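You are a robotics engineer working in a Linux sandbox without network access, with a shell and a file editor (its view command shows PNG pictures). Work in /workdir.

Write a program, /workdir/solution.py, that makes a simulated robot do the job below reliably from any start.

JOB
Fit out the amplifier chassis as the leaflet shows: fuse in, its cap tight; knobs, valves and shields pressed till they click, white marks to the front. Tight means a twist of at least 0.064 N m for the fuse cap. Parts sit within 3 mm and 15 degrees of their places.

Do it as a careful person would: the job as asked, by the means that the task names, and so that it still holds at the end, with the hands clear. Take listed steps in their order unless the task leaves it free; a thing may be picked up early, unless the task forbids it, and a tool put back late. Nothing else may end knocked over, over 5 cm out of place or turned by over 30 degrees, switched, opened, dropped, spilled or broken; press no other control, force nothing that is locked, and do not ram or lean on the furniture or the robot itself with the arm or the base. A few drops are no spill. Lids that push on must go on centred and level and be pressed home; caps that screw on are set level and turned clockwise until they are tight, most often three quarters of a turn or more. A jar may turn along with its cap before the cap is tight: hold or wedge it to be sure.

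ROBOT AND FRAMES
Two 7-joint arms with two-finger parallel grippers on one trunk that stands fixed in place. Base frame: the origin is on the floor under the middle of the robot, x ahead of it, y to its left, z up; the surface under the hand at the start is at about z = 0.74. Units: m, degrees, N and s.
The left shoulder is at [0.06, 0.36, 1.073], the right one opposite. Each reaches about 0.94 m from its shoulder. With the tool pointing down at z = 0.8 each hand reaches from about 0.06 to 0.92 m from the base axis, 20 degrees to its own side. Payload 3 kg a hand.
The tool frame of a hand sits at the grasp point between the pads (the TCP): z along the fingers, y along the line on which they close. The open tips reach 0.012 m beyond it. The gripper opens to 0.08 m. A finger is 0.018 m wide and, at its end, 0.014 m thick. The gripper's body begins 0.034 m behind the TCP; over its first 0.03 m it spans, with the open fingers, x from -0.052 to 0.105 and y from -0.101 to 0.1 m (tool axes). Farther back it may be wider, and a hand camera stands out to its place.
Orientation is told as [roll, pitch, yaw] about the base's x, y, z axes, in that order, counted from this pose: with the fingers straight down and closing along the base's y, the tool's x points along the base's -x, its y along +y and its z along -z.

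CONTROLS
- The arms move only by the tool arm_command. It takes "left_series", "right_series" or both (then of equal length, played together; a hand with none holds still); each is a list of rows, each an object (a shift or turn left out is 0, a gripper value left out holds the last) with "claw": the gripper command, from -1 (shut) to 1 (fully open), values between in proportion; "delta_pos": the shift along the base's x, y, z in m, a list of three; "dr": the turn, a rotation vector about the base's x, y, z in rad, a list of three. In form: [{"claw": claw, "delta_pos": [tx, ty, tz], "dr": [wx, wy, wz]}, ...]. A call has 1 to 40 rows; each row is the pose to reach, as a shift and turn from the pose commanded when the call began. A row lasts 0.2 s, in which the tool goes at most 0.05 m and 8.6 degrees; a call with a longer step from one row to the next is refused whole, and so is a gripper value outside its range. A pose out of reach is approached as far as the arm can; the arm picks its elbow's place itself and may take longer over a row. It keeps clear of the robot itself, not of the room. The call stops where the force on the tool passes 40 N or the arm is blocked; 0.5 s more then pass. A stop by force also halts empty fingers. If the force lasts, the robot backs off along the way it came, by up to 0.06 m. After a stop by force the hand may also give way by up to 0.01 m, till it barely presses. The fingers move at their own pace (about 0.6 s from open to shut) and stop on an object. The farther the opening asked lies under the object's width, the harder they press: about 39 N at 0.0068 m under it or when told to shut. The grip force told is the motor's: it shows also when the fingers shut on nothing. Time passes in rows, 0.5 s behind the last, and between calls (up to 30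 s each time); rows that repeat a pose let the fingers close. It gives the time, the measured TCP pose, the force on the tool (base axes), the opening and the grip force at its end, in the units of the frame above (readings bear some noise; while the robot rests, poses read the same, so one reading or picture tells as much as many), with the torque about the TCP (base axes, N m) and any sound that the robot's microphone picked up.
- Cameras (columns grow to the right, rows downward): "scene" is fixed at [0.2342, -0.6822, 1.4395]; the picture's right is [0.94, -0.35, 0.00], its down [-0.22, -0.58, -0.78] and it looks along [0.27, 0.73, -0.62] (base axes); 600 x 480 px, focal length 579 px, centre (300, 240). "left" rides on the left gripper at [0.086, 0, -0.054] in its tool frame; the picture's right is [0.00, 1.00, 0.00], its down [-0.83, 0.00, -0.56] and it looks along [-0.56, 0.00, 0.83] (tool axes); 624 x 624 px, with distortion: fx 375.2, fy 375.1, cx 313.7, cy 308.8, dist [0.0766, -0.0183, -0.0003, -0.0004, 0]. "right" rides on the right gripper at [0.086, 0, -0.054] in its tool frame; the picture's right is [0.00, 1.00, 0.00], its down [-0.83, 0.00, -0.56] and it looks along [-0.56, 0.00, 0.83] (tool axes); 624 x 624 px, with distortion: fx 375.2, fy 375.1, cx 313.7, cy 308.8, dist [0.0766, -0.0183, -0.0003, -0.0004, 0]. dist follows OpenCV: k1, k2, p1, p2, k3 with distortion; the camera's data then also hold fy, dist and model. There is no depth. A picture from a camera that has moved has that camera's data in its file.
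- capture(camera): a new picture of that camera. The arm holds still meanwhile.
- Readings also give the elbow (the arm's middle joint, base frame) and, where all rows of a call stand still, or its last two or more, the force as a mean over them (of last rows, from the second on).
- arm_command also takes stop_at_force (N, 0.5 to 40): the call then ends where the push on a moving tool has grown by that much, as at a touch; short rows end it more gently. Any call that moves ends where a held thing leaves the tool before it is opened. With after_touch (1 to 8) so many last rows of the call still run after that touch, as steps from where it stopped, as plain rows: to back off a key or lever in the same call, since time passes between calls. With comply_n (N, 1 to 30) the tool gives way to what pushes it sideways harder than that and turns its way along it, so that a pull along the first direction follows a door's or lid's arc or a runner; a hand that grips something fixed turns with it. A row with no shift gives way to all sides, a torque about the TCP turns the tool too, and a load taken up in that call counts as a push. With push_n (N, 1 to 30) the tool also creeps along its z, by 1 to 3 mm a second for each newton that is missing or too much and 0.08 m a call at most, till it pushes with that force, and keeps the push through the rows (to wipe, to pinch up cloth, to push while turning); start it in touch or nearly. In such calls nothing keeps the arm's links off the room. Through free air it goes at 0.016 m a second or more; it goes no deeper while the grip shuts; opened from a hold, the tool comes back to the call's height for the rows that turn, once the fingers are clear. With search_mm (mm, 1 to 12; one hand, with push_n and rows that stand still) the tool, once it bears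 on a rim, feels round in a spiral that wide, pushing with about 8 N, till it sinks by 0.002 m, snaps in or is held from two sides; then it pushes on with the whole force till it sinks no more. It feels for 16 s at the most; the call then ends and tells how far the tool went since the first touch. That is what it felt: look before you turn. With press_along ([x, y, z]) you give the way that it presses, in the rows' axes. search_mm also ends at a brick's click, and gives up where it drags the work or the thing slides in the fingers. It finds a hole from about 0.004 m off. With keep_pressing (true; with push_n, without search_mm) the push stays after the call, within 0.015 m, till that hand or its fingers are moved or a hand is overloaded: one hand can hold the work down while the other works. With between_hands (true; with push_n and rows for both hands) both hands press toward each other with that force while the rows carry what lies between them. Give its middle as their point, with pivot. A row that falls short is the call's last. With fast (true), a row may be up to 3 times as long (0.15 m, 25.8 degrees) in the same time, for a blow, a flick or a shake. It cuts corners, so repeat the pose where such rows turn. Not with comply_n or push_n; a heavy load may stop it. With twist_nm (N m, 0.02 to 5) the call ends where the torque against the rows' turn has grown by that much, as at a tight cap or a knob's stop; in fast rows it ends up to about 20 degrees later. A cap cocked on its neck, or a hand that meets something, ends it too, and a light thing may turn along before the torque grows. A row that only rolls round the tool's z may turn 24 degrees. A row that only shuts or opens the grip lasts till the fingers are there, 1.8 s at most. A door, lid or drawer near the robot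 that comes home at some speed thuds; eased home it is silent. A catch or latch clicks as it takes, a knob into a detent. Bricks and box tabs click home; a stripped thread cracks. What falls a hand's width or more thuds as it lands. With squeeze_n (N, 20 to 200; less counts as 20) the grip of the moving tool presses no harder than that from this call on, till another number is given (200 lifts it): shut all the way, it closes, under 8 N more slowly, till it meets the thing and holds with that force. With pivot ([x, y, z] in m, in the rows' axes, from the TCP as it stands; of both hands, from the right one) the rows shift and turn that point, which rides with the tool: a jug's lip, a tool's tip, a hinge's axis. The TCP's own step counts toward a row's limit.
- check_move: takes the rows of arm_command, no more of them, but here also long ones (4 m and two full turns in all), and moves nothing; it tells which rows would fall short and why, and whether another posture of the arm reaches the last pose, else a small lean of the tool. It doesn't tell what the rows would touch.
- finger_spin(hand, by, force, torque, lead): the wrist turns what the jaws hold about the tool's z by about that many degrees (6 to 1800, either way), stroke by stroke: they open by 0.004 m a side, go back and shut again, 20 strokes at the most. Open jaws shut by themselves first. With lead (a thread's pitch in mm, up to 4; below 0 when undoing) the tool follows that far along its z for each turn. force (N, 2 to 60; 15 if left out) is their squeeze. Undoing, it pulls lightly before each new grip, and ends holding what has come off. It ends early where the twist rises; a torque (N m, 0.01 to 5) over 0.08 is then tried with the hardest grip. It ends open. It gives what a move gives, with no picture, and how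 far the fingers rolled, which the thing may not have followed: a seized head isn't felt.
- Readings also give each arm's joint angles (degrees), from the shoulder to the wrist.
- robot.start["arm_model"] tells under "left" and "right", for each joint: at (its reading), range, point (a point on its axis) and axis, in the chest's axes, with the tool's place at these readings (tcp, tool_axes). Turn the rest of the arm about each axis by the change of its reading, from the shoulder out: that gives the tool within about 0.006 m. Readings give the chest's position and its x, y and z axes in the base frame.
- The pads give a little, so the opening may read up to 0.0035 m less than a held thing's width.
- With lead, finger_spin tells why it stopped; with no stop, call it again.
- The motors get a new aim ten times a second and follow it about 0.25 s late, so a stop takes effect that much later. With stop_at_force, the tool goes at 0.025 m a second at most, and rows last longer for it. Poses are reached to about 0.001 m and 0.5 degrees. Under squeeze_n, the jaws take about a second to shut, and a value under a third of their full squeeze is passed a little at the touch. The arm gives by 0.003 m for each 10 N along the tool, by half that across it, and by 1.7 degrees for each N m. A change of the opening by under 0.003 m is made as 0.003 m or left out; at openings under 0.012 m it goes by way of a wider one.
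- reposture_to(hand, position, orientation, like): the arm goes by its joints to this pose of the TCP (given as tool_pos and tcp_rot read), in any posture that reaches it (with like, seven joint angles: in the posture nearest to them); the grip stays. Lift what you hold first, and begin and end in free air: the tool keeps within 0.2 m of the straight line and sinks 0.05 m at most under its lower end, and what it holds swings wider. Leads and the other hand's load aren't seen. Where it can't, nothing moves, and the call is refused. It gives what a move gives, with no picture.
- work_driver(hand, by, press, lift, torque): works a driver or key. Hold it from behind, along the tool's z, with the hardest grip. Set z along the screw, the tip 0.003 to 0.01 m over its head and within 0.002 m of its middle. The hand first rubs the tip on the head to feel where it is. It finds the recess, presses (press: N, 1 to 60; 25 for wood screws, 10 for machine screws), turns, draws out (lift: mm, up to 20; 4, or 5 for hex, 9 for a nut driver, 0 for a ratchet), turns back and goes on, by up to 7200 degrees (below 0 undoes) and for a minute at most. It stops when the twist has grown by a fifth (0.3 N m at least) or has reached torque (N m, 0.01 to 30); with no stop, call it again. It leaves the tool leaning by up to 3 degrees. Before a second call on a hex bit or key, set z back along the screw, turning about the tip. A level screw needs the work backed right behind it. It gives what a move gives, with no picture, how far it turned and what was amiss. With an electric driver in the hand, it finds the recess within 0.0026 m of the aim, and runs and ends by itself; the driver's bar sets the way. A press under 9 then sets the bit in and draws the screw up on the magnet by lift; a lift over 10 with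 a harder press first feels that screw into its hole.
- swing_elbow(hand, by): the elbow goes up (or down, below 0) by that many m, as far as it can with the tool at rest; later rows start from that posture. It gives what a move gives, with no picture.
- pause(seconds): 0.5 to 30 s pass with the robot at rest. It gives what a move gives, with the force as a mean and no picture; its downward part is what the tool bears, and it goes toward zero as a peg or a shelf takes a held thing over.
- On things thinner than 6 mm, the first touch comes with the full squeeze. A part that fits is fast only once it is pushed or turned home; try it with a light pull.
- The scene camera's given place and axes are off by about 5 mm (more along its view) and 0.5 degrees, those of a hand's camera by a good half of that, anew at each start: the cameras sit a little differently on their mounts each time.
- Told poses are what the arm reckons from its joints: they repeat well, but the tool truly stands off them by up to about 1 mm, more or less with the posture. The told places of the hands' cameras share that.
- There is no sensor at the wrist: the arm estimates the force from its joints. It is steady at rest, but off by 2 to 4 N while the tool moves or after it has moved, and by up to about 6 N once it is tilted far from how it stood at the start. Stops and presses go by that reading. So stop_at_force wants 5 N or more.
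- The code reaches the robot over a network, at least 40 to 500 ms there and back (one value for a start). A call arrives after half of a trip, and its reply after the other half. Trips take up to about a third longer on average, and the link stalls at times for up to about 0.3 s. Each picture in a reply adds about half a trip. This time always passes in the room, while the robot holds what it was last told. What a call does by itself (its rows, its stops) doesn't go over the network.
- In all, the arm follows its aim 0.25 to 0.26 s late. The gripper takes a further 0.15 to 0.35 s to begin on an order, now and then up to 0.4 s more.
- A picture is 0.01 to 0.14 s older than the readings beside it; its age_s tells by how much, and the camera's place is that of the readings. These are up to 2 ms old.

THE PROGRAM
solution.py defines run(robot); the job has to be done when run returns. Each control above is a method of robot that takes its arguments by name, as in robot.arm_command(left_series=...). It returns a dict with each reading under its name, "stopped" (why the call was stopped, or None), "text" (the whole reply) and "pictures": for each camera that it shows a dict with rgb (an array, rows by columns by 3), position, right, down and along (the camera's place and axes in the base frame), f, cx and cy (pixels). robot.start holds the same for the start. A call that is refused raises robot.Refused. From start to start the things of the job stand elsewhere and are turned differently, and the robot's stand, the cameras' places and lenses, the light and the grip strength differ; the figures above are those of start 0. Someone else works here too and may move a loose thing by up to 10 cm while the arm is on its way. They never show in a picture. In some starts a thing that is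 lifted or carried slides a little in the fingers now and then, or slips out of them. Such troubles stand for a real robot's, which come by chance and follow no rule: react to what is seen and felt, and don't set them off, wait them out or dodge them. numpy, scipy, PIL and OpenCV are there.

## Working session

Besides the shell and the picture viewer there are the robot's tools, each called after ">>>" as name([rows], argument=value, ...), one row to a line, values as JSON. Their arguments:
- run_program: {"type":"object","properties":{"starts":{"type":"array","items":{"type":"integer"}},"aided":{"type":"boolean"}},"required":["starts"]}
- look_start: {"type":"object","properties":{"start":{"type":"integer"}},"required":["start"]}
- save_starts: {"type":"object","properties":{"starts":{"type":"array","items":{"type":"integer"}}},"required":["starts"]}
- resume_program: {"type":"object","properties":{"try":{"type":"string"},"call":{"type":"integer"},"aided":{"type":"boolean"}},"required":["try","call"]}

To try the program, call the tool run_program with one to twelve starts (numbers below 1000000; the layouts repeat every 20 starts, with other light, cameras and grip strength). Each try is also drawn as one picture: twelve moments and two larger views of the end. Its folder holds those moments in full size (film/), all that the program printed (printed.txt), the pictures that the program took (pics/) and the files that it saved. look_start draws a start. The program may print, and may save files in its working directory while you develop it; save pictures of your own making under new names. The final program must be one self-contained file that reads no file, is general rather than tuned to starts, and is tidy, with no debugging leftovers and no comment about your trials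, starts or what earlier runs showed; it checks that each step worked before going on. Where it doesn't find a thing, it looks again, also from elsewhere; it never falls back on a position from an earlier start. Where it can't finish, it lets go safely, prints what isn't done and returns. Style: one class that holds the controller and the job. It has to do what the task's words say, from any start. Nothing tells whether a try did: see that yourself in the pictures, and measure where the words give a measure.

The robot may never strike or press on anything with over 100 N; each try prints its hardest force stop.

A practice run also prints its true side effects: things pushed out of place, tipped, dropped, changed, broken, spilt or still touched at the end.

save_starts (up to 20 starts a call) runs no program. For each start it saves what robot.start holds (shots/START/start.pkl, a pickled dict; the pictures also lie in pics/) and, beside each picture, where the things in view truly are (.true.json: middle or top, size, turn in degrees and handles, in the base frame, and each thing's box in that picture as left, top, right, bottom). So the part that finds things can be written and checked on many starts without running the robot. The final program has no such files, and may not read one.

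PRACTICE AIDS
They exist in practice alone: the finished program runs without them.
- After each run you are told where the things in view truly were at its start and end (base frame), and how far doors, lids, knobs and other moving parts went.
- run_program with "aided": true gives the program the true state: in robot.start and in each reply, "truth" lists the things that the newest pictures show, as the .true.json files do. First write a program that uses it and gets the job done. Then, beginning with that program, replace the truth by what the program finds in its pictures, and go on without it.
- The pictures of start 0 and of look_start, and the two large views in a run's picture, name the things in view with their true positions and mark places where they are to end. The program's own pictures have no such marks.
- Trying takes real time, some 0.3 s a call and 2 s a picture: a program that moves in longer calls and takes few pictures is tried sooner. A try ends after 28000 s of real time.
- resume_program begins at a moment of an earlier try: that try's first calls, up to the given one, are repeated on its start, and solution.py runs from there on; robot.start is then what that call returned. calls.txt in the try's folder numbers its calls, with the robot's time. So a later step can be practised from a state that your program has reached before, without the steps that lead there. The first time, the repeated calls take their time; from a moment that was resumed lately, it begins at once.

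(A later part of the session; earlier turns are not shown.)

```bash
cd /workdir && wc -l dev/see.py dev/act.py dev/debug.py && cat dev/build.sh && sed -n 1,420p dev/act.py
```

```text
  514 dev/see.py
  695 dev/act.py
  128 dev/debug.py
 1337 total
cd /workdir; cat dev/see.py dev/act.py > dev/core.py
if [ "$1" = final ]; then cp dev/core.py solution.py; else cat dev/core.py dev/debug.py $@ > solution.py; fi
python -m pyflakes dev/core.py 2>/dev/null; python -c "
import ast;ast.parse(open('solution.py').read())
import sys; sys.path.insert(0,'dev'); import core; print(len(core.BODY),len(core.FINGER))"


SHOULDERS = {"left": np.array([0.06, 0.36, 1.073]), "right": np.array([0.06, -0.36, 1.073])}
PARKED = {"left": np.array([0.40, 0.50, 1.10, 0, 0, 0]), "right": np.array([0.40, -0.50, 1.10, 0, 0, 0])}
LEAFLET = [block((0.15 + 0.025 * k, 0.45), (-0.45, 0.45), (TABLE, 0.80 + 0.055 * k)) for k in range(5)]
RISE = np.array([0, 0, 1.0, 0, 0, 0])
YAWS = np.arange(-260, 261, 10.0)
POSTURE = [0, 0, 0, 120, 0, 60, 0]
TIP_GAP = 0.0008  # on top of the finest map's margin
LEAD = 0.0015  # of the fuse cap's thread
TIGHT = 0.1  # N m; above the twist asked for, as its reading is rough


def shell(*spans, step=0.007):
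    points = block(*[np.linspace(a, b, int((b - a) / step) + 2) for a, b in spans])
    return points[((points == points.min(0)) | (points == points.max(0))).any(1) & (points[:, 2] > points[:, 2].min())]


BODY = np.vstack([shell((-0.02, 0.02), (-0.102, 0.102), (-0.075, -0.034)), shell((-0.052, -0.02), (-0.03, 0.03), (-0.082, -0.045)),
                  shell((0.078, 0.111), (-0.016, 0.016), (-0.083, -0.049)), shell((0.02, 0.08), (-0.008, 0.008), (-0.1, -0.07)),
                  lathe([(0.046, z) for z in (-0.107, -0.15, -0.2, -0.25)], 24)])
FINGER = shell((-0.01, 0.01), (0, 0.014), (-0.034, 0.012), step=0.005)
FINGER[:, 1] *= np.interp(FINGER[:, 2], (-0.022, 0.012), (1.86, 1))


def fingers(opening):
    finger = FINGER + (0, opening / 2, 0)
    return np.vstack([finger, finger * (1, -1, 1)])


def matrix(poses):
    """The tool's frames at poses given as position, roll, pitch and yaw."""
    poses = np.asarray(poses, float)
    frames = np.tile(np.eye(4), (*poses.shape[:-1], 1, 1))
    frames[..., :3, :3] = Rotation.from_euler("xyz", poses[..., 3:], degrees=True).as_matrix() * (-1, 1, -1)
    frames[..., :3, 3] = poses[..., :3]
    return frames


def heading(direction):
    return np.degrees(np.arctan2(direction[..., 1], direction[..., 0]))


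def strain(hand, poses):
    """How awkward each pose is for the arm; infinite beyond its reach."""
    along = matrix(poses)[..., :3, 2]
    arm = poses[..., :3] - 0.207 * along - SHOULDERS[hand]
    span = np.hypot((arm * along).sum(-1), np.linalg.norm(np.cross(arm, along), axis=-1) - 0.088)
    twist = np.abs((heading(arm) - poses[..., 5]) * (1 if hand == "right" else -1) + 45)
    cost = 20 * np.maximum(span - 0.62, 0) + np.maximum(twist - 130, 0) / 30 + np.abs(poses[..., 5]) / 180
    return np.where((span < 0.712) & (twist < 160), cost, np.inf)


def clearance(poses, points, tops):
    """How far the lowest of these points of the hand stays above the map at each pose."""
    points = carry(matrix(poses), points)
    return (points[..., 2] - level(tops, points)).min(-1)


def hardship(hand, poses, opening, maps):
    """The strain and pitch of each pose, plus a cost for coming near the obstacles in the maps (of growing margin)."""
    cost = strain(hand, poses) + np.abs(poses[:, 4]) / 25 + (poses[:, 4] / 30) ** 2
    possible = np.isfinite(cost)
    if possible.any():
        points = carry(matrix(poses[possible]), np.vstack([BODY, fingers(opening)]))
        for tops, penalty in zip(maps, (np.inf, 1.5, 1)):
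            cost[possible] += np.where((points[..., 2] < level(tops, points)).any(1), penalty, 0)
    return cost


def gripped(tool, pose):
    """The part's pose in the tool's frame, centred between the pads as they force it to be."""
    grip = np.linalg.inv(tool) @ pose
    along = grip[:3, 2] * (1, 0, 1) / np.linalg.norm(grip[[0, 2], 2])
    across = np.cross(along, grip[:3, 0])
    across /= np.linalg.norm(across)
    grip[:3] = np.c_[np.cross(across, along), across, along, grip[:3, 3] * (1, 0, 1)]
    return grip


def lean(grip):
    """The tool's pitch at which the part stands upright."""
    return np.degrees(np.arctan2(grip[0, 2], -grip[2, 2]))


def placing(grip, foot, pitch, yaws):
    """The tool's poses that put the held part's foot there."""
    poses = np.array([(0, 0, 0, 0, pitch, yaw) for yaw in yaws], float)
    poses[:, :3] = foot - (matrix(poses) @ grip)[:, :3, 3]
    return poses


def resting(kind, grip, spot, pitch, yaws, tops):
    """The tool's poses that set the held part down on this spot, raised as far as the fingertips need; only those that leave it room."""
    prone = abs(pitch - lean(grip)) > 45
    poses = placing(grip @ upright(prone * kind.length / 2 * UP), spot, pitch, yaws)
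    poses = poses[clearance(poses, carry(grip, kind.hull), tops) > -0.005]
    poses[:, 2] += np.clip(TIP_GAP - clearance(poses, fingers(kind.width), tops), 0, 0.008)
    return poses


def grasp_choices(part, pitches):
    """Rows of the tool's pitch, its yaw, and its shift from the usual grip: along a lying part, or to the side of a standing one."""
    if attitude(part.pose) == "lying":
        choices = block(pitches, heading(part.pose[:3, 2]) + np.arange(-360, 361, 180), -part.kind.length * np.arange(4) / 4)
    else:
        choices = block(pitches, YAWS, (0, -0.005, 0.005))
    return choices[(choices[:, 2] == 0) | (np.abs(choices[:, 0]) <= 10)]


def grasps(part, choices, tops):
    """The tool's poses that straddle the part, raised as far as the hand needs, and the risks of their shallow or shifted grips."""
    kind, way, (pitch, yaw, shift) = part.kind, attitude(part.pose), choices.T
    point = carry(part.pose, [(kind.length - kind.grip if way == "inverted" else kind.grip) * UP])
    along = part.pose[:3, 2] if way == "lying" else np.c_[np.cos(np.radians(yaw)), np.sin(np.radians(yaw)), 0 * yaw]
    poses = np.c_[point + shift[:, None] * along, 0 * pitch, pitch, yaw]
    lift = np.maximum(TIP_GAP - clearance(poses, np.vstack([BODY, fingers(kind.width), fingers(kind.width + 0.014)]), tops), 0)
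    poses[:, 2] += lift
    if way != "lying":
        return poses, np.where(lift < 0.005, 200 * lift + 300 * np.abs(shift), np.inf)
    depth = 0.012 * np.cos(np.radians(pitch)) + 0.01 * np.abs(np.sin(np.radians(pitch))) - lift
    least = np.where(np.abs(pitch) > 5, min(kind.radius - 0.0045, 0.005), -0.0025)
    return poses, np.where(depth > least, 300 * np.maximum(0.005 - depth, 0) + np.abs(shift / kind.length + 0.25) * (np.abs(pitch) <= 10), np.inf)


def gap(part, other):
    """The room between two parts, seen from above."""
    return np.linalg.norm((solid(part)[:, None] - solid(other))[..., :2], axis=-1).min()


def mark_yaw(grip, front):
    """The tool's yaw at which the upright part's white mark points along front."""
    return wrap(heading(front) - heading((matrix((0, 0, 0, 0, lean(grip), 0)) @ grip)[:3, 0]))


class Fitter:
    """Fits out the amplifier chassis with two arms, guided by the hands' cameras."""

    def __init__(self, robot):
        self.robot, self.state = robot, robot.start
        self.aim = {hand: np.r_[self.state[hand + "_tool_pos"], self.state[hand + "_tcp_rot"]] for hand in SHOULDERS}
        self.opening = dict.fromkeys(SHOULDERS, 0.08)
        self.lens = {hand: np.zeros(6) for hand in SHOULDERS}
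        self.grips_seen = dict.fromkeys(SHOULDERS, 0)
        self.offset = np.zeros(6)  # from the tool's reading to its place as the last picture has it
        self.bench = self.chassis = None
        self.loose, self.fitted, self.mirages, self.barred = [], [], [], []
        self.held = self.grip = None
        self.clicked = False

    # What stands where

    def fixed(self):
        return [carry(self.bench, piece) for piece in BENCH] + [carry(self.chassis, piece) for piece in [CASE] + FITTINGS]

    def others(self, *parts):
        return [other for other in self.loose + self.fitted if all(other is not part for part in (self.held, *parts))]

    def obstacles(self, *absent):
        return self.fixed() + [carry(self.bench, piece) for piece in LEAFLET] + [solid(other) for other in self.others(*absent)]

    def maps(self, *absent):
        return [relief(self.obstacles(*absent), margin) for margin in (0.002, 0.005, 0.009)]

    def forget(self, part):
        self.loose = [other for other in self.loose if other is not part]

    def seat(self, place, height):
        return carry(self.chassis, [(*place, height)])[0]

    def front(self):
        return -self.chassis[:3, 0]

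    # Moving

    def measured(self, hand):
        pose = np.r_[self.state[hand + "_tool_pos"], self.state[hand + "_tcp_rot"]]
        pose[5] = self.aim[hand][5] + wrap(pose[5] - self.aim[hand][5])
        return pose

    def width(self, hand):
        return self.state[hand + "_gripper_width"]

    def holding(self, hand):
        return self.width(hand) > self.held.kind.width / 2

    def path(self, start, goals, step, turn=8.0):
        poses = []
        for goal in goals:
            count = int(max(np.linalg.norm(goal[:3] - start[:3]) / step, np.linalg.norm(goal[3:] - start[3:]) / turn)) + 1
            poses += list(np.linspace(start, goal, count + 1)[1:])
            start = goal
        return poses

    def rows(self, hand, poses):
        turns = Rotation.from_matrix(matrix(poses)[:, :3, :3] @ matrix(self.aim[hand])[:3, :3].T).as_rotvec()
        return [{"delta_pos": (pose[:3] - self.aim[hand][:3]).tolist(), "dr": turn.tolist()} for pose, turn in zip(poses, turns)]

    def send(self, hand, poses, opening=None, **options):
        """Plays the poses as one call, and tells whether the hand got to the last."""
        rows = self.rows(hand, poses)
        if opening is not None:
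            self.opening[hand] = min(opening, 0.08)
            rows = [dict(row, claw=self.opening[hand] / 0.04 - 1) for row in rows]
        self.state = self.robot.arm_command(**{hand + "_series": rows}, **options)
        self.clicked |= "snap" in self.state["text"]
        self.aim[hand] = poses[-1].copy()
        error = self.measured(hand) - poses[-1]
        arrived = not self.state["stopped"] and np.linalg.norm(error[:3]) < 0.003 and np.abs(error[3:]).max() < 2
        if not arrived or "push_n" in options:
            self.aim[hand] += error
        return arrived

    def move(self, hand, *goals, step=0.045, **options):
        poses = self.path(self.aim[hand], goals, step)
        return all(self.send(hand, poses[k:k + 40], **options) for k in range(0, len(poses), 40))

    def hold(self, hand, rows=1, **options):
        return self.send(hand, [self.aim[hand]] * rows, **options)

    def rise(self, hand, by=0.04):
        goal = self.measured(hand) + by * RISE
        return any(self.move(hand, goal, step=0.02) for _ in range(2))

    def route(self, hand, start, goal):
        """Up, across above everything in the way, and down."""
        points = np.vstack([BODY, fingers(self.opening[hand]), fingers(0.08)] + ([carry(self.grip, self.held.kind.hull)] if self.held else []))
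        flat = np.array([start] + self.path(start, [goal], 0.012, 4)) * (1 - RISE)
        height = 0.003 - clearance(flat, points, np.maximum(relief(self.obstacles(), 0.012), PLATE + 0.024)).min()
        return [flat[0] + max(height, start[2]) * RISE, flat[-1] + max(height, goal[2]) * RISE, goal]

    def park(self, hand):
        if np.linalg.norm((self.aim[hand] - PARKED[hand])[:3]) > 0.03:
            self.move(hand, *self.route(hand, self.aim[hand], PARKED[hand]))

    def make_room(self, hand):
        self.park("left" if hand == "right" else "right")

    def unwind(self, hand):
        """Brings an arm whose shoulder has wound up back to its plain posture, and tells whether it did."""
        if np.abs(self.state[hand + "_joint angles"])[[0, 2]].max() < 100:
            return False
        self.park(hand)
        try:
            self.state = self.robot.reposture_to(hand=hand, position=PARKED[hand][:3].tolist(), orientation=[0, 0, 0], like=POSTURE)
        except self.robot.Refused:
            return False
        self.aim[hand] = PARKED[hand].copy()
        return True

    def travel(self, hand, goal, opening=None):
        self.make_room(hand)
        for _ in range(2):
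            up, across, down = self.route(hand, self.aim[hand], goal)
            if opening is None:
                arrived = self.move(hand, up, across, down)
            else:
                arrived = (up[2] - self.aim[hand][2] < 0.002 or self.move(hand, up)) and self.move(hand, across, down, opening=opening)
            if arrived or "out of reach" not in self.state["text"] or not self.unwind(hand):
                break
        return arrived

    def reachable(self, hand, goals):
        self.make_room(hand)
        poses = self.path(self.aim[hand], goals, 0.3, 60)
        return "every row is in reach" in self.robot.check_move(**{hand + "_series": self.rows(hand, poses)})["text"]

    # Looking

    def picture(self, hand, subject=None):
        """A new picture, with the fingers blanked out, and also the parts in front of the subject under the hand."""
        view = make_view(self.robot.capture(camera=hand)["pictures"][hand], self.width(hand))
        mask_fingers(mounted(view, self.lens[hand]))
        self.offset = np.r_[view.tool[:3, 3] - self.measured(hand)[:3], 0, 0, 0]
        view.ground = relief(self.fixed())
        classify(view, self.chassis)
        if subject:
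            near = np.linalg.norm((view.tool[:3, 3] - view.eye)[:2]) - 0.015
            view.free *= uncovered(view, [solid(part) for part in self.others(subject) if np.linalg.norm((part.pose[:3, 3] - view.eye)[:2]) < near], 3)
        return view

    def look(self, hand, eye, pitch, yaw=0, subject=None):
        """A picture from this place, or from as near it as the arm gets."""
        pose = np.array([0, 0, 0, 0, pitch, yaw], float)
        pose[:3] = eye - (matrix(pose) @ MOUNT)[:3, 3]
        for _ in range(40):
            if np.isinf(strain(hand, pose)):
                inward = (SHOULDERS[hand] - pose[:3])[:2]
                pose[:2] += 0.005 * inward / np.linalg.norm(inward)
        self.travel(hand, pose, opening=None if self.held else 0.08)
        return self.picture(hand, subject)

    def survey(self, hand, x=-0.16, ys=(0.33, 0.18, 0.03), pitch=15):
        side = 1 if hand == "left" else -1
        return [self.look(hand, carry(self.bench, [(x, side * y, 1.05)])[0], pitch, heading(self.bench[:3, 0])) for y in ys]

    def locate(self, hand, view, frame=None, reach=0.005):
        """Brings the chassis' frame in line with the ticks in this picture, and tells whether it shows any."""
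        frame, _, ticks = calibrate([view], self.chassis if frame is None else frame, self.lens[hand], 1, reach)
        if ticks >= 2:
            for part in self.fitted:
                part.pose = frame @ np.linalg.inv(self.chassis) @ part.pose
            self.chassis = frame
        return ticks >= 2

    def relocate(self, hand):
        """Finds the chassis anew from above."""
        view = self.look(hand, self.seat((-0.16, 0), 1.08), 5)
        return self.locate(hand, view, find_chassis([view])[0], 0.012)

    def get_bearings(self):
        """Finds the chassis, calibrates both hands' cameras on it and lists the parts."""
        views = [make_view(self.state["pictures"][hand], 0.08) for hand in SHOULDERS]
        self.chassis, score = find_chassis(views)
        for hand, shoulder in SHOULDERS.items():
            self.bench = self.chassis
            if score < 0.6:
                views.append(self.look(hand, (0.38, shoulder[1] / 2, 1.22), 5))
                self.chassis, score = find_chassis(views)
        views = []
        for hand in SHOULDERS:
            mine = self.calibrate_camera(hand)
            if not mine:
                return False
            views += mine
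        for view in views:
            view.ground = relief(self.fixed())
            classify(view, self.chassis)
        self.take_stock(views)
        return True

    def calibrate_camera(self, hand):
        """Fits the camera's seat on its mount to pictures of the chassis from several sides, and returns these."""
        side = 1 if hand == "left" else -1
        for attempt in range(3):
            self.bench = self.chassis
            views = self.survey(hand, x=-0.16 - 0.04 * attempt)
            frame, score = find_chassis(views)
            if score > 0.6:
                self.chassis = self.bench = frame
            for yaw in (-80 * side, 30 * side):
                views.append(self.look(hand, self.seat((-0.03, 0.02 + 0.02 * side), 0.98) - 0.1 * upright(UP, yaw)[:3, 0], -5, yaw))
            frame, lens, ticks = calibrate(views, self.chassis, self.lens[hand], 0, 0.012)
            if ticks >= 15:
                self.chassis, self.bench, self.lens[hand] = frame, frame, lens
                return [mounted(view, lens) for view in views]
        return []

    def take_stock(self, views):
        """Checks the loose parts against the pictures, and looks in them for those that are missing."""
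        self.loose = [part for part in self.loose if observe(views, part, 2) > 0.3]
        mirages = [a for a, b in combinations(self.mirages, 2) if np.linalg.norm(middle(a.kind, a.pose) - middle(b.kind, b.pose)) < 0.015]
        for anywhere in (False, True):
            known = self.loose + self.fitted
            missing = [name for name, kind in KINDS.items() for _ in kind.places[sum(part.name == name for part in known):]]
            covered = [carry(self.chassis, piece) for piece in FITTINGS + LABELS] + [solid(part) for part in known + mirages]
            found = detect(masked(views, covered), missing, views[0].ground, self.bench, anywhere) if missing else []
            for part in found:
                observe(views, part, 1)
            self.loose += found

    def search(self, name):
        """The next loose part of this kind; looks for it again, also from elsewhere, if there is none."""
        for stands in ([], [{}], [dict(x=-0.26, ys=(0.36, 0.12), pitch=20), dict(x=0.0, ys=(0.36, 0.12), pitch=25)]):
            if stands:
                self.take_stock([view for hand in SHOULDERS for stand in stands for view in self.survey(hand, **stand)])
            parts = [part for part in self.loose if part.name == name]
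            if parts:
                return max(parts, key=lambda part: (part.pose[2, 3] > PLATE - 0.005, attitude(part.pose) == "standing", -part.pose[0, 3]))
        return None

    # Planning

    def trouble(self, hand, poses, opening, maps):
        """The hardship of each pose; infinite near those that the hand has failed to reach."""
        cost = hardship(hand, poses, opening, maps)
        for other, pose in self.barred:
            cost[(other == hand) & (np.abs(poses - pose) < (0.01, 0.01, 0.01, 1, 8, 15)).all(1)] = np.inf
        return cost

    def stations(self, part):
        """Free level spots on the board and the chassis to set a part down on."""
        solids = self.obstacles(part)
        spots = carry(self.bench, block(np.arange(-0.165, 0.09, 0.005), np.arange(-0.33, 0.33, 0.005), [0]))
        spots[:, 2] = level(relief(solids), spots)
        around = level(relief(solids, 0.001), spots[:, None] + lathe([(r, 0) for r in (0.008, 0.016, part.kind.radius + 0.008)]))
        spots = spots[(np.ptp(around, axis=1) < 0.001) & (np.abs(spots[:, 2:] - (BOARD, PLATE)).min(1) < 0.001)]
        cramped = level(relief(solids, 0.045), spots) > spots[:, 2] + 0.055
        spots, chosen = spots[np.argsort(cramped + np.linalg.norm((spots - self.seat((-0.16, 0), 0))[:, :2], axis=1))], []
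        while len(spots) and len(chosen) < 12:
            chosen.append(spots[0])
            spots = spots[np.linalg.norm(spots - spots[0], axis=1) > 0.06]
        return np.array(chosen)

    def transfers(self, part, way, maps, place=None):
        """The ways to take the part and put it into its seat at this place, or else down on a station, standing or lying; the easiest first."""
        kind, found = part.kind, []
        feet = [self.seat(place, kind.release)] if place else self.stations(part) + (way == "lying") * kind.radius * UP
        choices = grasp_choices(part, (0, -5, -10, -20, -30, 15) if place else np.arange(-50, 56, 5))
        takes, risks = grasps(part, choices, maps[0])
        grips = [gripped(tool, part.pose) for tool in matrix(takes)]
        pitches = np.array([lean(grip) - (way == "lying") * np.copysign(90, lean(grip)) for grip in grips])
        usable = np.flatnonzero((np.abs(pitches) < 58) & np.isfinite(risks))
        for hand in SHOULDERS:
            costs = risks[usable] + self.trouble(hand, takes[usable], kind.width + 0.014, maps)
            ranks = np.argsort(costs + np.abs(pitches[usable]) / 15)[:min(np.isfinite(costs).sum(), 200 if place else 12)]
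            for cost, k in zip(costs[ranks], usable[ranks]):
                grip, yaws = grips[k], YAWS if place else YAWS[::2]
                if place and kind.marked:
                    yaws = mark_yaw(grip, self.front()) + np.array([-360, 0, 360])
                    cost += 8 * np.clip(0.6 - grip[0, 0], 0, 0.25)  # the camera is to see the mark
                for foot in feet:
                    puts = placing(grip, foot, pitches[k], yaws) if place else resting(kind, grip, foot, pitches[k], yaws, maps[0])
                    totals = cost + self.trouble(hand, puts, kind.width + 0.008, maps) + np.abs(puts[:, 5] - takes[k, 5]) / 360
                    found += [Item(cost=total, part=part, hand=hand, choice=choices[k], take=takes[k], put=put, grip=grip, way=way, final=bool(place))
                              for total, put in zip(totals, puts) if total < np.inf]
        return sorted(found, key=lambda transfer: transfer.cost)

    def first_transfer(self, part, place, maps, stops):
        """The easiest transfer that leads to the seat by way of so many stops on the bench."""
```

```bash
cd /workdir && sed -n 420,700p dev/act.py
```

```text
        """The easiest transfer that leads to the seat by way of so many stops on the bench."""
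        if not stops:
            return next(iter(self.transfers(part, "standing", maps, place)), None) if attitude(part.pose) == "standing" else None
        for way in ("standing", "lying")[:stops]:
            tried = []
            for transfer in self.transfers(part, way, maps):
                pose = matrix(transfer.put) @ transfer.grip
                turn = pose[:3, 2 if way == "lying" else 0] * (way == "lying" or part.kind.marked)
                alike = [spot for spot, other in tried if np.linalg.norm(turn - other) < 0.5]
                if len(tried) < 16 and len(alike) < (3 if turn.any() else 10) and all(np.linalg.norm(pose[:3, 3] - spot) > 0.03 for spot in alike):
                    tried.append((pose[:3, 3], turn))
                    if self.first_transfer(Item(name=part.name, kind=part.kind, pose=pose), place, maps, stops - 1):
                        return transfer
        return None

    def moves(self, part, *absent):
        """The transfers that put the part elsewhere on the bench, were these other parts not there."""
        return self.transfers(part, "standing" if attitude(part.pose) == "standing" else "lying", self.maps(part, *absent))

    def clearing(self, part):
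        """The easiest transfer that takes a loose neighbour out of the hand's way to this part."""
        near = sorted((other for other in self.loose if other is not part and gap(part, other) < 0.11), key=lambda other: gap(part, other))
        for group in (group for count in (1, 2, 3) for group in combinations(near, count)):
            if self.moves(part, *group):
                for transfer in (transfer for other in group for transfer in self.moves(other)):
                    if gap(part, Item(kind=transfer.part.kind, pose=matrix(transfer.put) @ transfer.grip)) > 0.11:
                        return transfer
        return None

    def plan(self, part, place):
        """The next transfer on the part's way to its seat, checked against the arm's reach."""
        maps, stops = self.maps(part), 0
        for hand in SHOULDERS:
            self.unwind(hand)
        while stops < 4 and len(self.barred) < 40:
            transfer = self.first_transfer(part, place, maps, stops) if stops < 3 else self.clearing(part)
            if not transfer:
                stops += 1
                continue
            hand, way = transfer.hand, [transfer.take + 0.1 * RISE, transfer.take, transfer.take + 0.1 * RISE, transfer.put + 0.07 * RISE, transfer.put]
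            if self.reachable(hand, way):
                return transfer
            self.barred.append((hand, transfer.put if self.reachable(hand, way[:2]) else transfer.take))
        return None

    def stance(self, hand, point, reach, opening, span, part):
        """The easiest pose with the tool's axis on this point, this far beyond the TCP, that leaves room for so many steps clockwise."""
        maps, options = self.maps(part), []
        for pitch in (0, -5, -10, -20, -30):
            poses = placing(upright(reach * UP), point, pitch, YAWS)
            costs = np.convolve(hardship(hand, poses, opening, maps) + np.abs(YAWS - self.aim[hand][5]) / 180, np.ones(span + 1), "valid")
            options += zip(costs, poses[span:])
        cost, pose = min(options, key=lambda option: option[0])
        return pose - self.offset if cost < np.inf else None

    # Handling

    def approach(self, part, transfer):
        """Goes down over the part under the camera's eye, and tells whether it rests as planned."""
        hand, kind, planned, views = transfer.hand, part.kind, part.pose, []
        for height, slack in ((0.10, 0.012), (0.035, 0.004)):
            before = middle(kind, part.pose)
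            pose = transfer.take + height * RISE + np.r_[before - middle(kind, planned), 0, 0, 0]
            if not (self.move(hand, pose) if views else self.travel(hand, pose, kind.width + 0.014)):
                self.barred.append((hand, transfer.take))
                return False
            views.append(self.picture(hand, part))
            if observe(views[-1:], part, 250 * slack) < 0.3 or np.linalg.norm(middle(kind, part.pose) - before) > slack:
                self.forget(part)
                self.mirages.append(part)
                self.robot.pause(seconds=3)
                return False
        observe(views, part, 1)
        turn = (part.pose[:3, :3] * planned[:3, :3]).sum(0)[0 if kind.marked and attitude(planned) == "standing" else 2]
        return np.linalg.norm(middle(kind, part.pose) - middle(kind, planned)) < 0.005 and turn > 0.99

    def take(self, part, transfer):
        """Grips the part, and measures how it sits in the fingers and how these sit before the camera."""
        hand, kind, prone = transfer.hand, part.kind, attitude(part.pose) == "lying"
        choices = grasp_choices(part, transfer.choice[:1])
        choice = choices[np.abs((choices - transfer.choice) * (1, 1, 1000)).sum(1).argmin()]
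        pose = grasps(part, choice[None], self.maps(part)[0])[0][0]
        pose[2] = min(pose[2], transfer.take[2] + 0.002) - prone * max(0.006 - kind.radius, 0)
        pose -= self.offset
        self.move(hand, pose + 0.03 * RISE, pose, step=0.01, stop_at_force=10)
        if np.linalg.norm((self.measured(hand) - pose)[:3]) > 0.003:
            self.barred.append((hand, transfer.take))
            self.rise(hand)
            return False
        self.hold(hand, opening=0.0)
        self.held, self.grip = part, gripped(matrix(self.measured(hand) + self.offset), part.pose)
        if abs(self.width(hand) - kind.width) > min(0.004, kind.width / 2):
            self.let_go(hand)
            self.forget(part)
            self.mirages.append(part)
            return False
        view = self.picture(hand, part)
        pivot = (view.tool[:3, 3] - part.pose[:3, 3]) @ part.pose[:3, 2]
        pose = refine([view], kind, view.tool @ self.grip, (0.7, 0.7, 0.3 * prone, 0, prone, 0, 3), FINE, pivot, jaw_axes(view), faces=False)
        self.grip = gripped(view.tool, pose)
        self.grips_seen[hand] += 1
        self.lens[hand][0] -= (carry(pose, [pivot * UP])[0] - view.tool[:3, 3]) @ view.tool[:3, 1] / self.grips_seen[hand]
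        return True

    def let_go(self, hand):
        """Opens the fingers and lifts them clear; a part that has left them before is struck off the list."""
        part = self.held
        if self.holding(hand):
            part.pose = matrix(self.measured(hand) + self.offset) @ self.grip
        else:
            self.forget(part)
        self.hold(hand, opening=max(self.width(hand), part.kind.width) + 0.008)
        self.held = self.grip = None
        self.rise(hand)

    def check_grip(self, hand):
        """Looks at the held part, which may have slipped in the fingers; returns the picture, or None if the part is gone."""
        if not self.holding(hand):
            return None
        view = self.picture(hand, self.held)
        self.grip = gripped(view.tool, track_held(view, self.held.kind, view.tool @ self.grip))
        return view

    def foot_height(self, hand):
        return (matrix(self.measured(hand) + self.offset) @ self.grip)[2, 3]

    def set_down(self, hand, put, way):
        """Puts the held part down on the bench, till it touches."""
        part, foot = self.held, (matrix(put) @ self.grip)[:3, 3]
        if self.travel(hand, put + 0.02 * RISE) and self.check_grip(hand) and way == "standing":
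            foot[2] = level(relief(self.fixed()), foot)
            put = placing(self.grip, foot, lean(self.grip), [put[5]])[0] - self.offset
        if self.holding(hand) and self.move(hand, put + 0.012 * RISE):
            self.move(hand, put - 0.002 * RISE, step=0.002, stop_at_force=5)
        self.let_go(hand)
        if way == "standing":
            part.pose = upright(np.r_[part.pose[:2, 3], foot[2]], heading(part.pose[:3, 0]))

    def lay_aside(self, hand):
        """Stands the held part on the handiest free spot."""
        kind, maps = self.held.kind, self.maps()
        puts = np.vstack([resting(kind, self.grip, foot, lean(self.grip), YAWS, maps[0]) for foot in self.stations(self.held)])
        costs = self.trouble(hand, puts, kind.width + 0.008, maps) + np.abs(puts[:, 5] - self.aim[hand][5]) / 180
        self.set_down(hand, puts[costs.argmin()], "standing")

    def lined_up(self, place, yaw):
        """The pose in which the held part stands in its seat, its mark to the front if the hand has room for that; None if it has none."""
        kind, tops = self.held.kind, relief(self.obstacles(), 0.001)
        yaws = [yaw + wrap(mark_yaw(self.grip, self.front()) - yaw) * kind.marked, yaw]
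        poses = placing(self.grip, self.seat(place, kind.release), lean(self.grip), yaws)
        return next(iter(poses[clearance(poses, np.vstack([BODY, fingers(kind.width + 0.008)]), tops) > 0] - self.offset), None)

    def enter(self, hand, place, yaw):
        """Lines the held part up over its seat and feels it in, as far as it goes without force."""
        kind = self.held.kind
        hover = (level(relief(self.obstacles()), self.seat(place, 0)) + 0.014 - kind.release) * RISE
        for looks in range(4):
            pose = self.lined_up(place, yaw)
            if pose is None:
                return False
            if looks == 3 or looks and np.linalg.norm((pose + hover - self.aim[hand]) / (0.0015, 0.0015, 0.003, 2, 2, 6)) < 1:
                break
            view = (self.move if looks else self.travel)(hand, pose + hover) and self.check_grip(hand)
            if not view:
                return False
            if not self.locate(hand, view) and not looks:
                self.relocate(hand)
                pose = self.lined_up(place, yaw)
                if pose is None or not self.travel(hand, pose + hover):
                    return False
        self.clicked = False
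        self.move(hand, pose + hover, pose, step=0.002, stop_at_force=6)
        for options in (dict(rows=5, push_n=8), dict(rows=3, push_n=10, search_mm=5)):
            if self.holding(hand) and self.foot_height(hand) > kind.rim - 0.003:
                self.hold(hand, press_along=[0, 0, -1], **options)
        return self.holding(hand) and self.foot_height(hand) < kind.rim - 0.003

    def seated(self, hand, part, place, height):
        """Looks whether the released part stands on its place, its foot no higher than this, with its mark to the front."""
        kind, ahead = part.kind, heading(-self.front())
        if kind.marked and abs(wrap(self.aim[hand][5] - ahead)) > 45:
            view = self.look(hand, self.seat(place, height + kind.length + 0.115) + 0.11 * self.front(), 0, ahead, part)
        else:
            view = self.picture(hand, part)
        self.locate(hand, view)
        poses = np.array([upright(self.seat(place, z), heading(part.pose[:3, 0])) for z in np.arange(kind.home - 0.001, kind.rim + 0.004, 0.001)])
        pose = refine([view], kind, poses[quality([view], kind, poses, paint=False).argmax()], (0.3, 0.3, 0.5, 0.3, 0.3, 0, 0), FINE, paint=False, faces=False)
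        if kind.marked:
            pose = refine([view], kind, find_mark([view], kind, pose, 0.3), (0.3, 0.3, 0.3, 0.3, 0.3, 0, 3), FINE[3:], faces=False)
        part.pose = upright(self.seat(place, pose[2, 3]), heading(pose[:3, 0]))
        askew = abs(wrap(heading(pose[:3, 0]) - heading(self.front()))) * kind.marked
        return quality([view], kind, pose[None])[0] > 0.3 and pose[2, 3] < height + 0.002 and askew < 9

    def press(self, hand, part, place):
        """Pushes on the part's top with the shut fingertips till it clicks."""
        pose = self.stance(hand, self.seat(place, part.kind.release + part.kind.length), 0.013, 0.0, 0, part)
        if pose is None:
            return False
        for force in (28, 36):
            if not self.clicked and self.travel(hand, pose + 0.018 * RISE, opening=0.0) and self.move(hand, pose + 0.004 * RISE):
                self.move(hand, pose - 0.022 * RISE, step=0.0012, stop_at_force=force)
                self.rise(hand, 0.02)
        part.pose = upright(self.seat(place, part.kind.home if self.clicked else part.kind.release), heading(part.pose[:3, 0]))
        return self.clicked

    def twist(self, hand, start, turn, opening):
        """Turns the cap clockwise in one stroke; tells the twist that it bore at the end, which falls away as the fingers open."""
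        if not self.move(hand, start, step=0.02):
            return 0.0
        self.hold(hand, opening=0.0)
        self.move(hand, start - (0, 0, turn / 60000, 0, 0, turn))
        borne = self.state[hand + "_wrist_torque"][2]
        self.hold(hand, opening=opening)
        return borne - self.state[hand + "_wrist_torque"][2]

    def tighten(self, hand, part, place):
        """Screws the cap down its thread, then turns on until it has withstood three strokes with more than the twist asked for."""
        kind, withstood = part.kind, 0
        opening = kind.width + 0.009
        start = self.stance(hand, self.seat(place, kind.home + kind.grip), 0, opening, 6, part)
        if start is None or not self.travel(hand, start + 0.03 * RISE, opening):
            return False
        for _ in range(round(6 * (kind.release - kind.home) / LEAD)):
            self.twist(hand, start, 60, opening)
        for turn in (60, 5, 45, 30) * 5:
            if withstood < 3:
                withstood += self.twist(hand, start, turn, opening) > TIGHT
        self.rise(hand)
        return withstood == 3

    def carry_over(self, transfer, place):
        """Does one transfer, and tells whether it has left the part in its seat."""
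        hand, part = transfer.hand, transfer.part
        if not (self.approach(part, transfer) and self.take(part, transfer)):
            return False
        if not transfer.final:
            self.set_down(hand, transfer.put, transfer.way)
            return False
        entered = any(self.holding(hand) and self.enter(hand, place, transfer.put[5]) for _ in range(3))
        if entered or not self.holding(hand):
            self.let_go(hand)
        else:
            self.lay_aside(hand)
        return entered and (part.name == "shield" or self.seated(hand, part, place, part.kind.release))

    def fit(self, name, place):
        """Brings a part of this kind to its place and makes it fast; after a mishap it starts over from where the part is."""
        self.mirages, self.barred = [], []
        for _ in range(14):
            part = self.search(name)
            transfer = part and self.plan(part, place)
            if not transfer:
                return False
            hand = transfer.hand
            if self.carry_over(transfer, place) and (name in ("fuse", "fuse cap") or self.press(hand, part, place)):
                self.forget(part)
                self.fitted.append(part)
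                return name != "fuse cap" or self.tighten(hand, part, place) and self.seated(hand, part, place, part.kind.home)
        return False

    def run(self):
        steps = [(name, place) for name, kind in KINDS.items() for place in kind.places]
        undone = []
        if not self.get_bearings():
            print("Not done: nothing is fitted, the chassis wasn't found.")
            return
        for name, place in steps:
            if any(place == other for _, other in undone) or not self.fit(name, place):
                undone.append((name, place))
        for hand in SHOULDERS:
            self.park(hand)
        print("Not done: " + ", ".join(name for name, _ in undone) if undone else "All parts are fitted.")


def run(robot):
    Fitter(robot).run()
```

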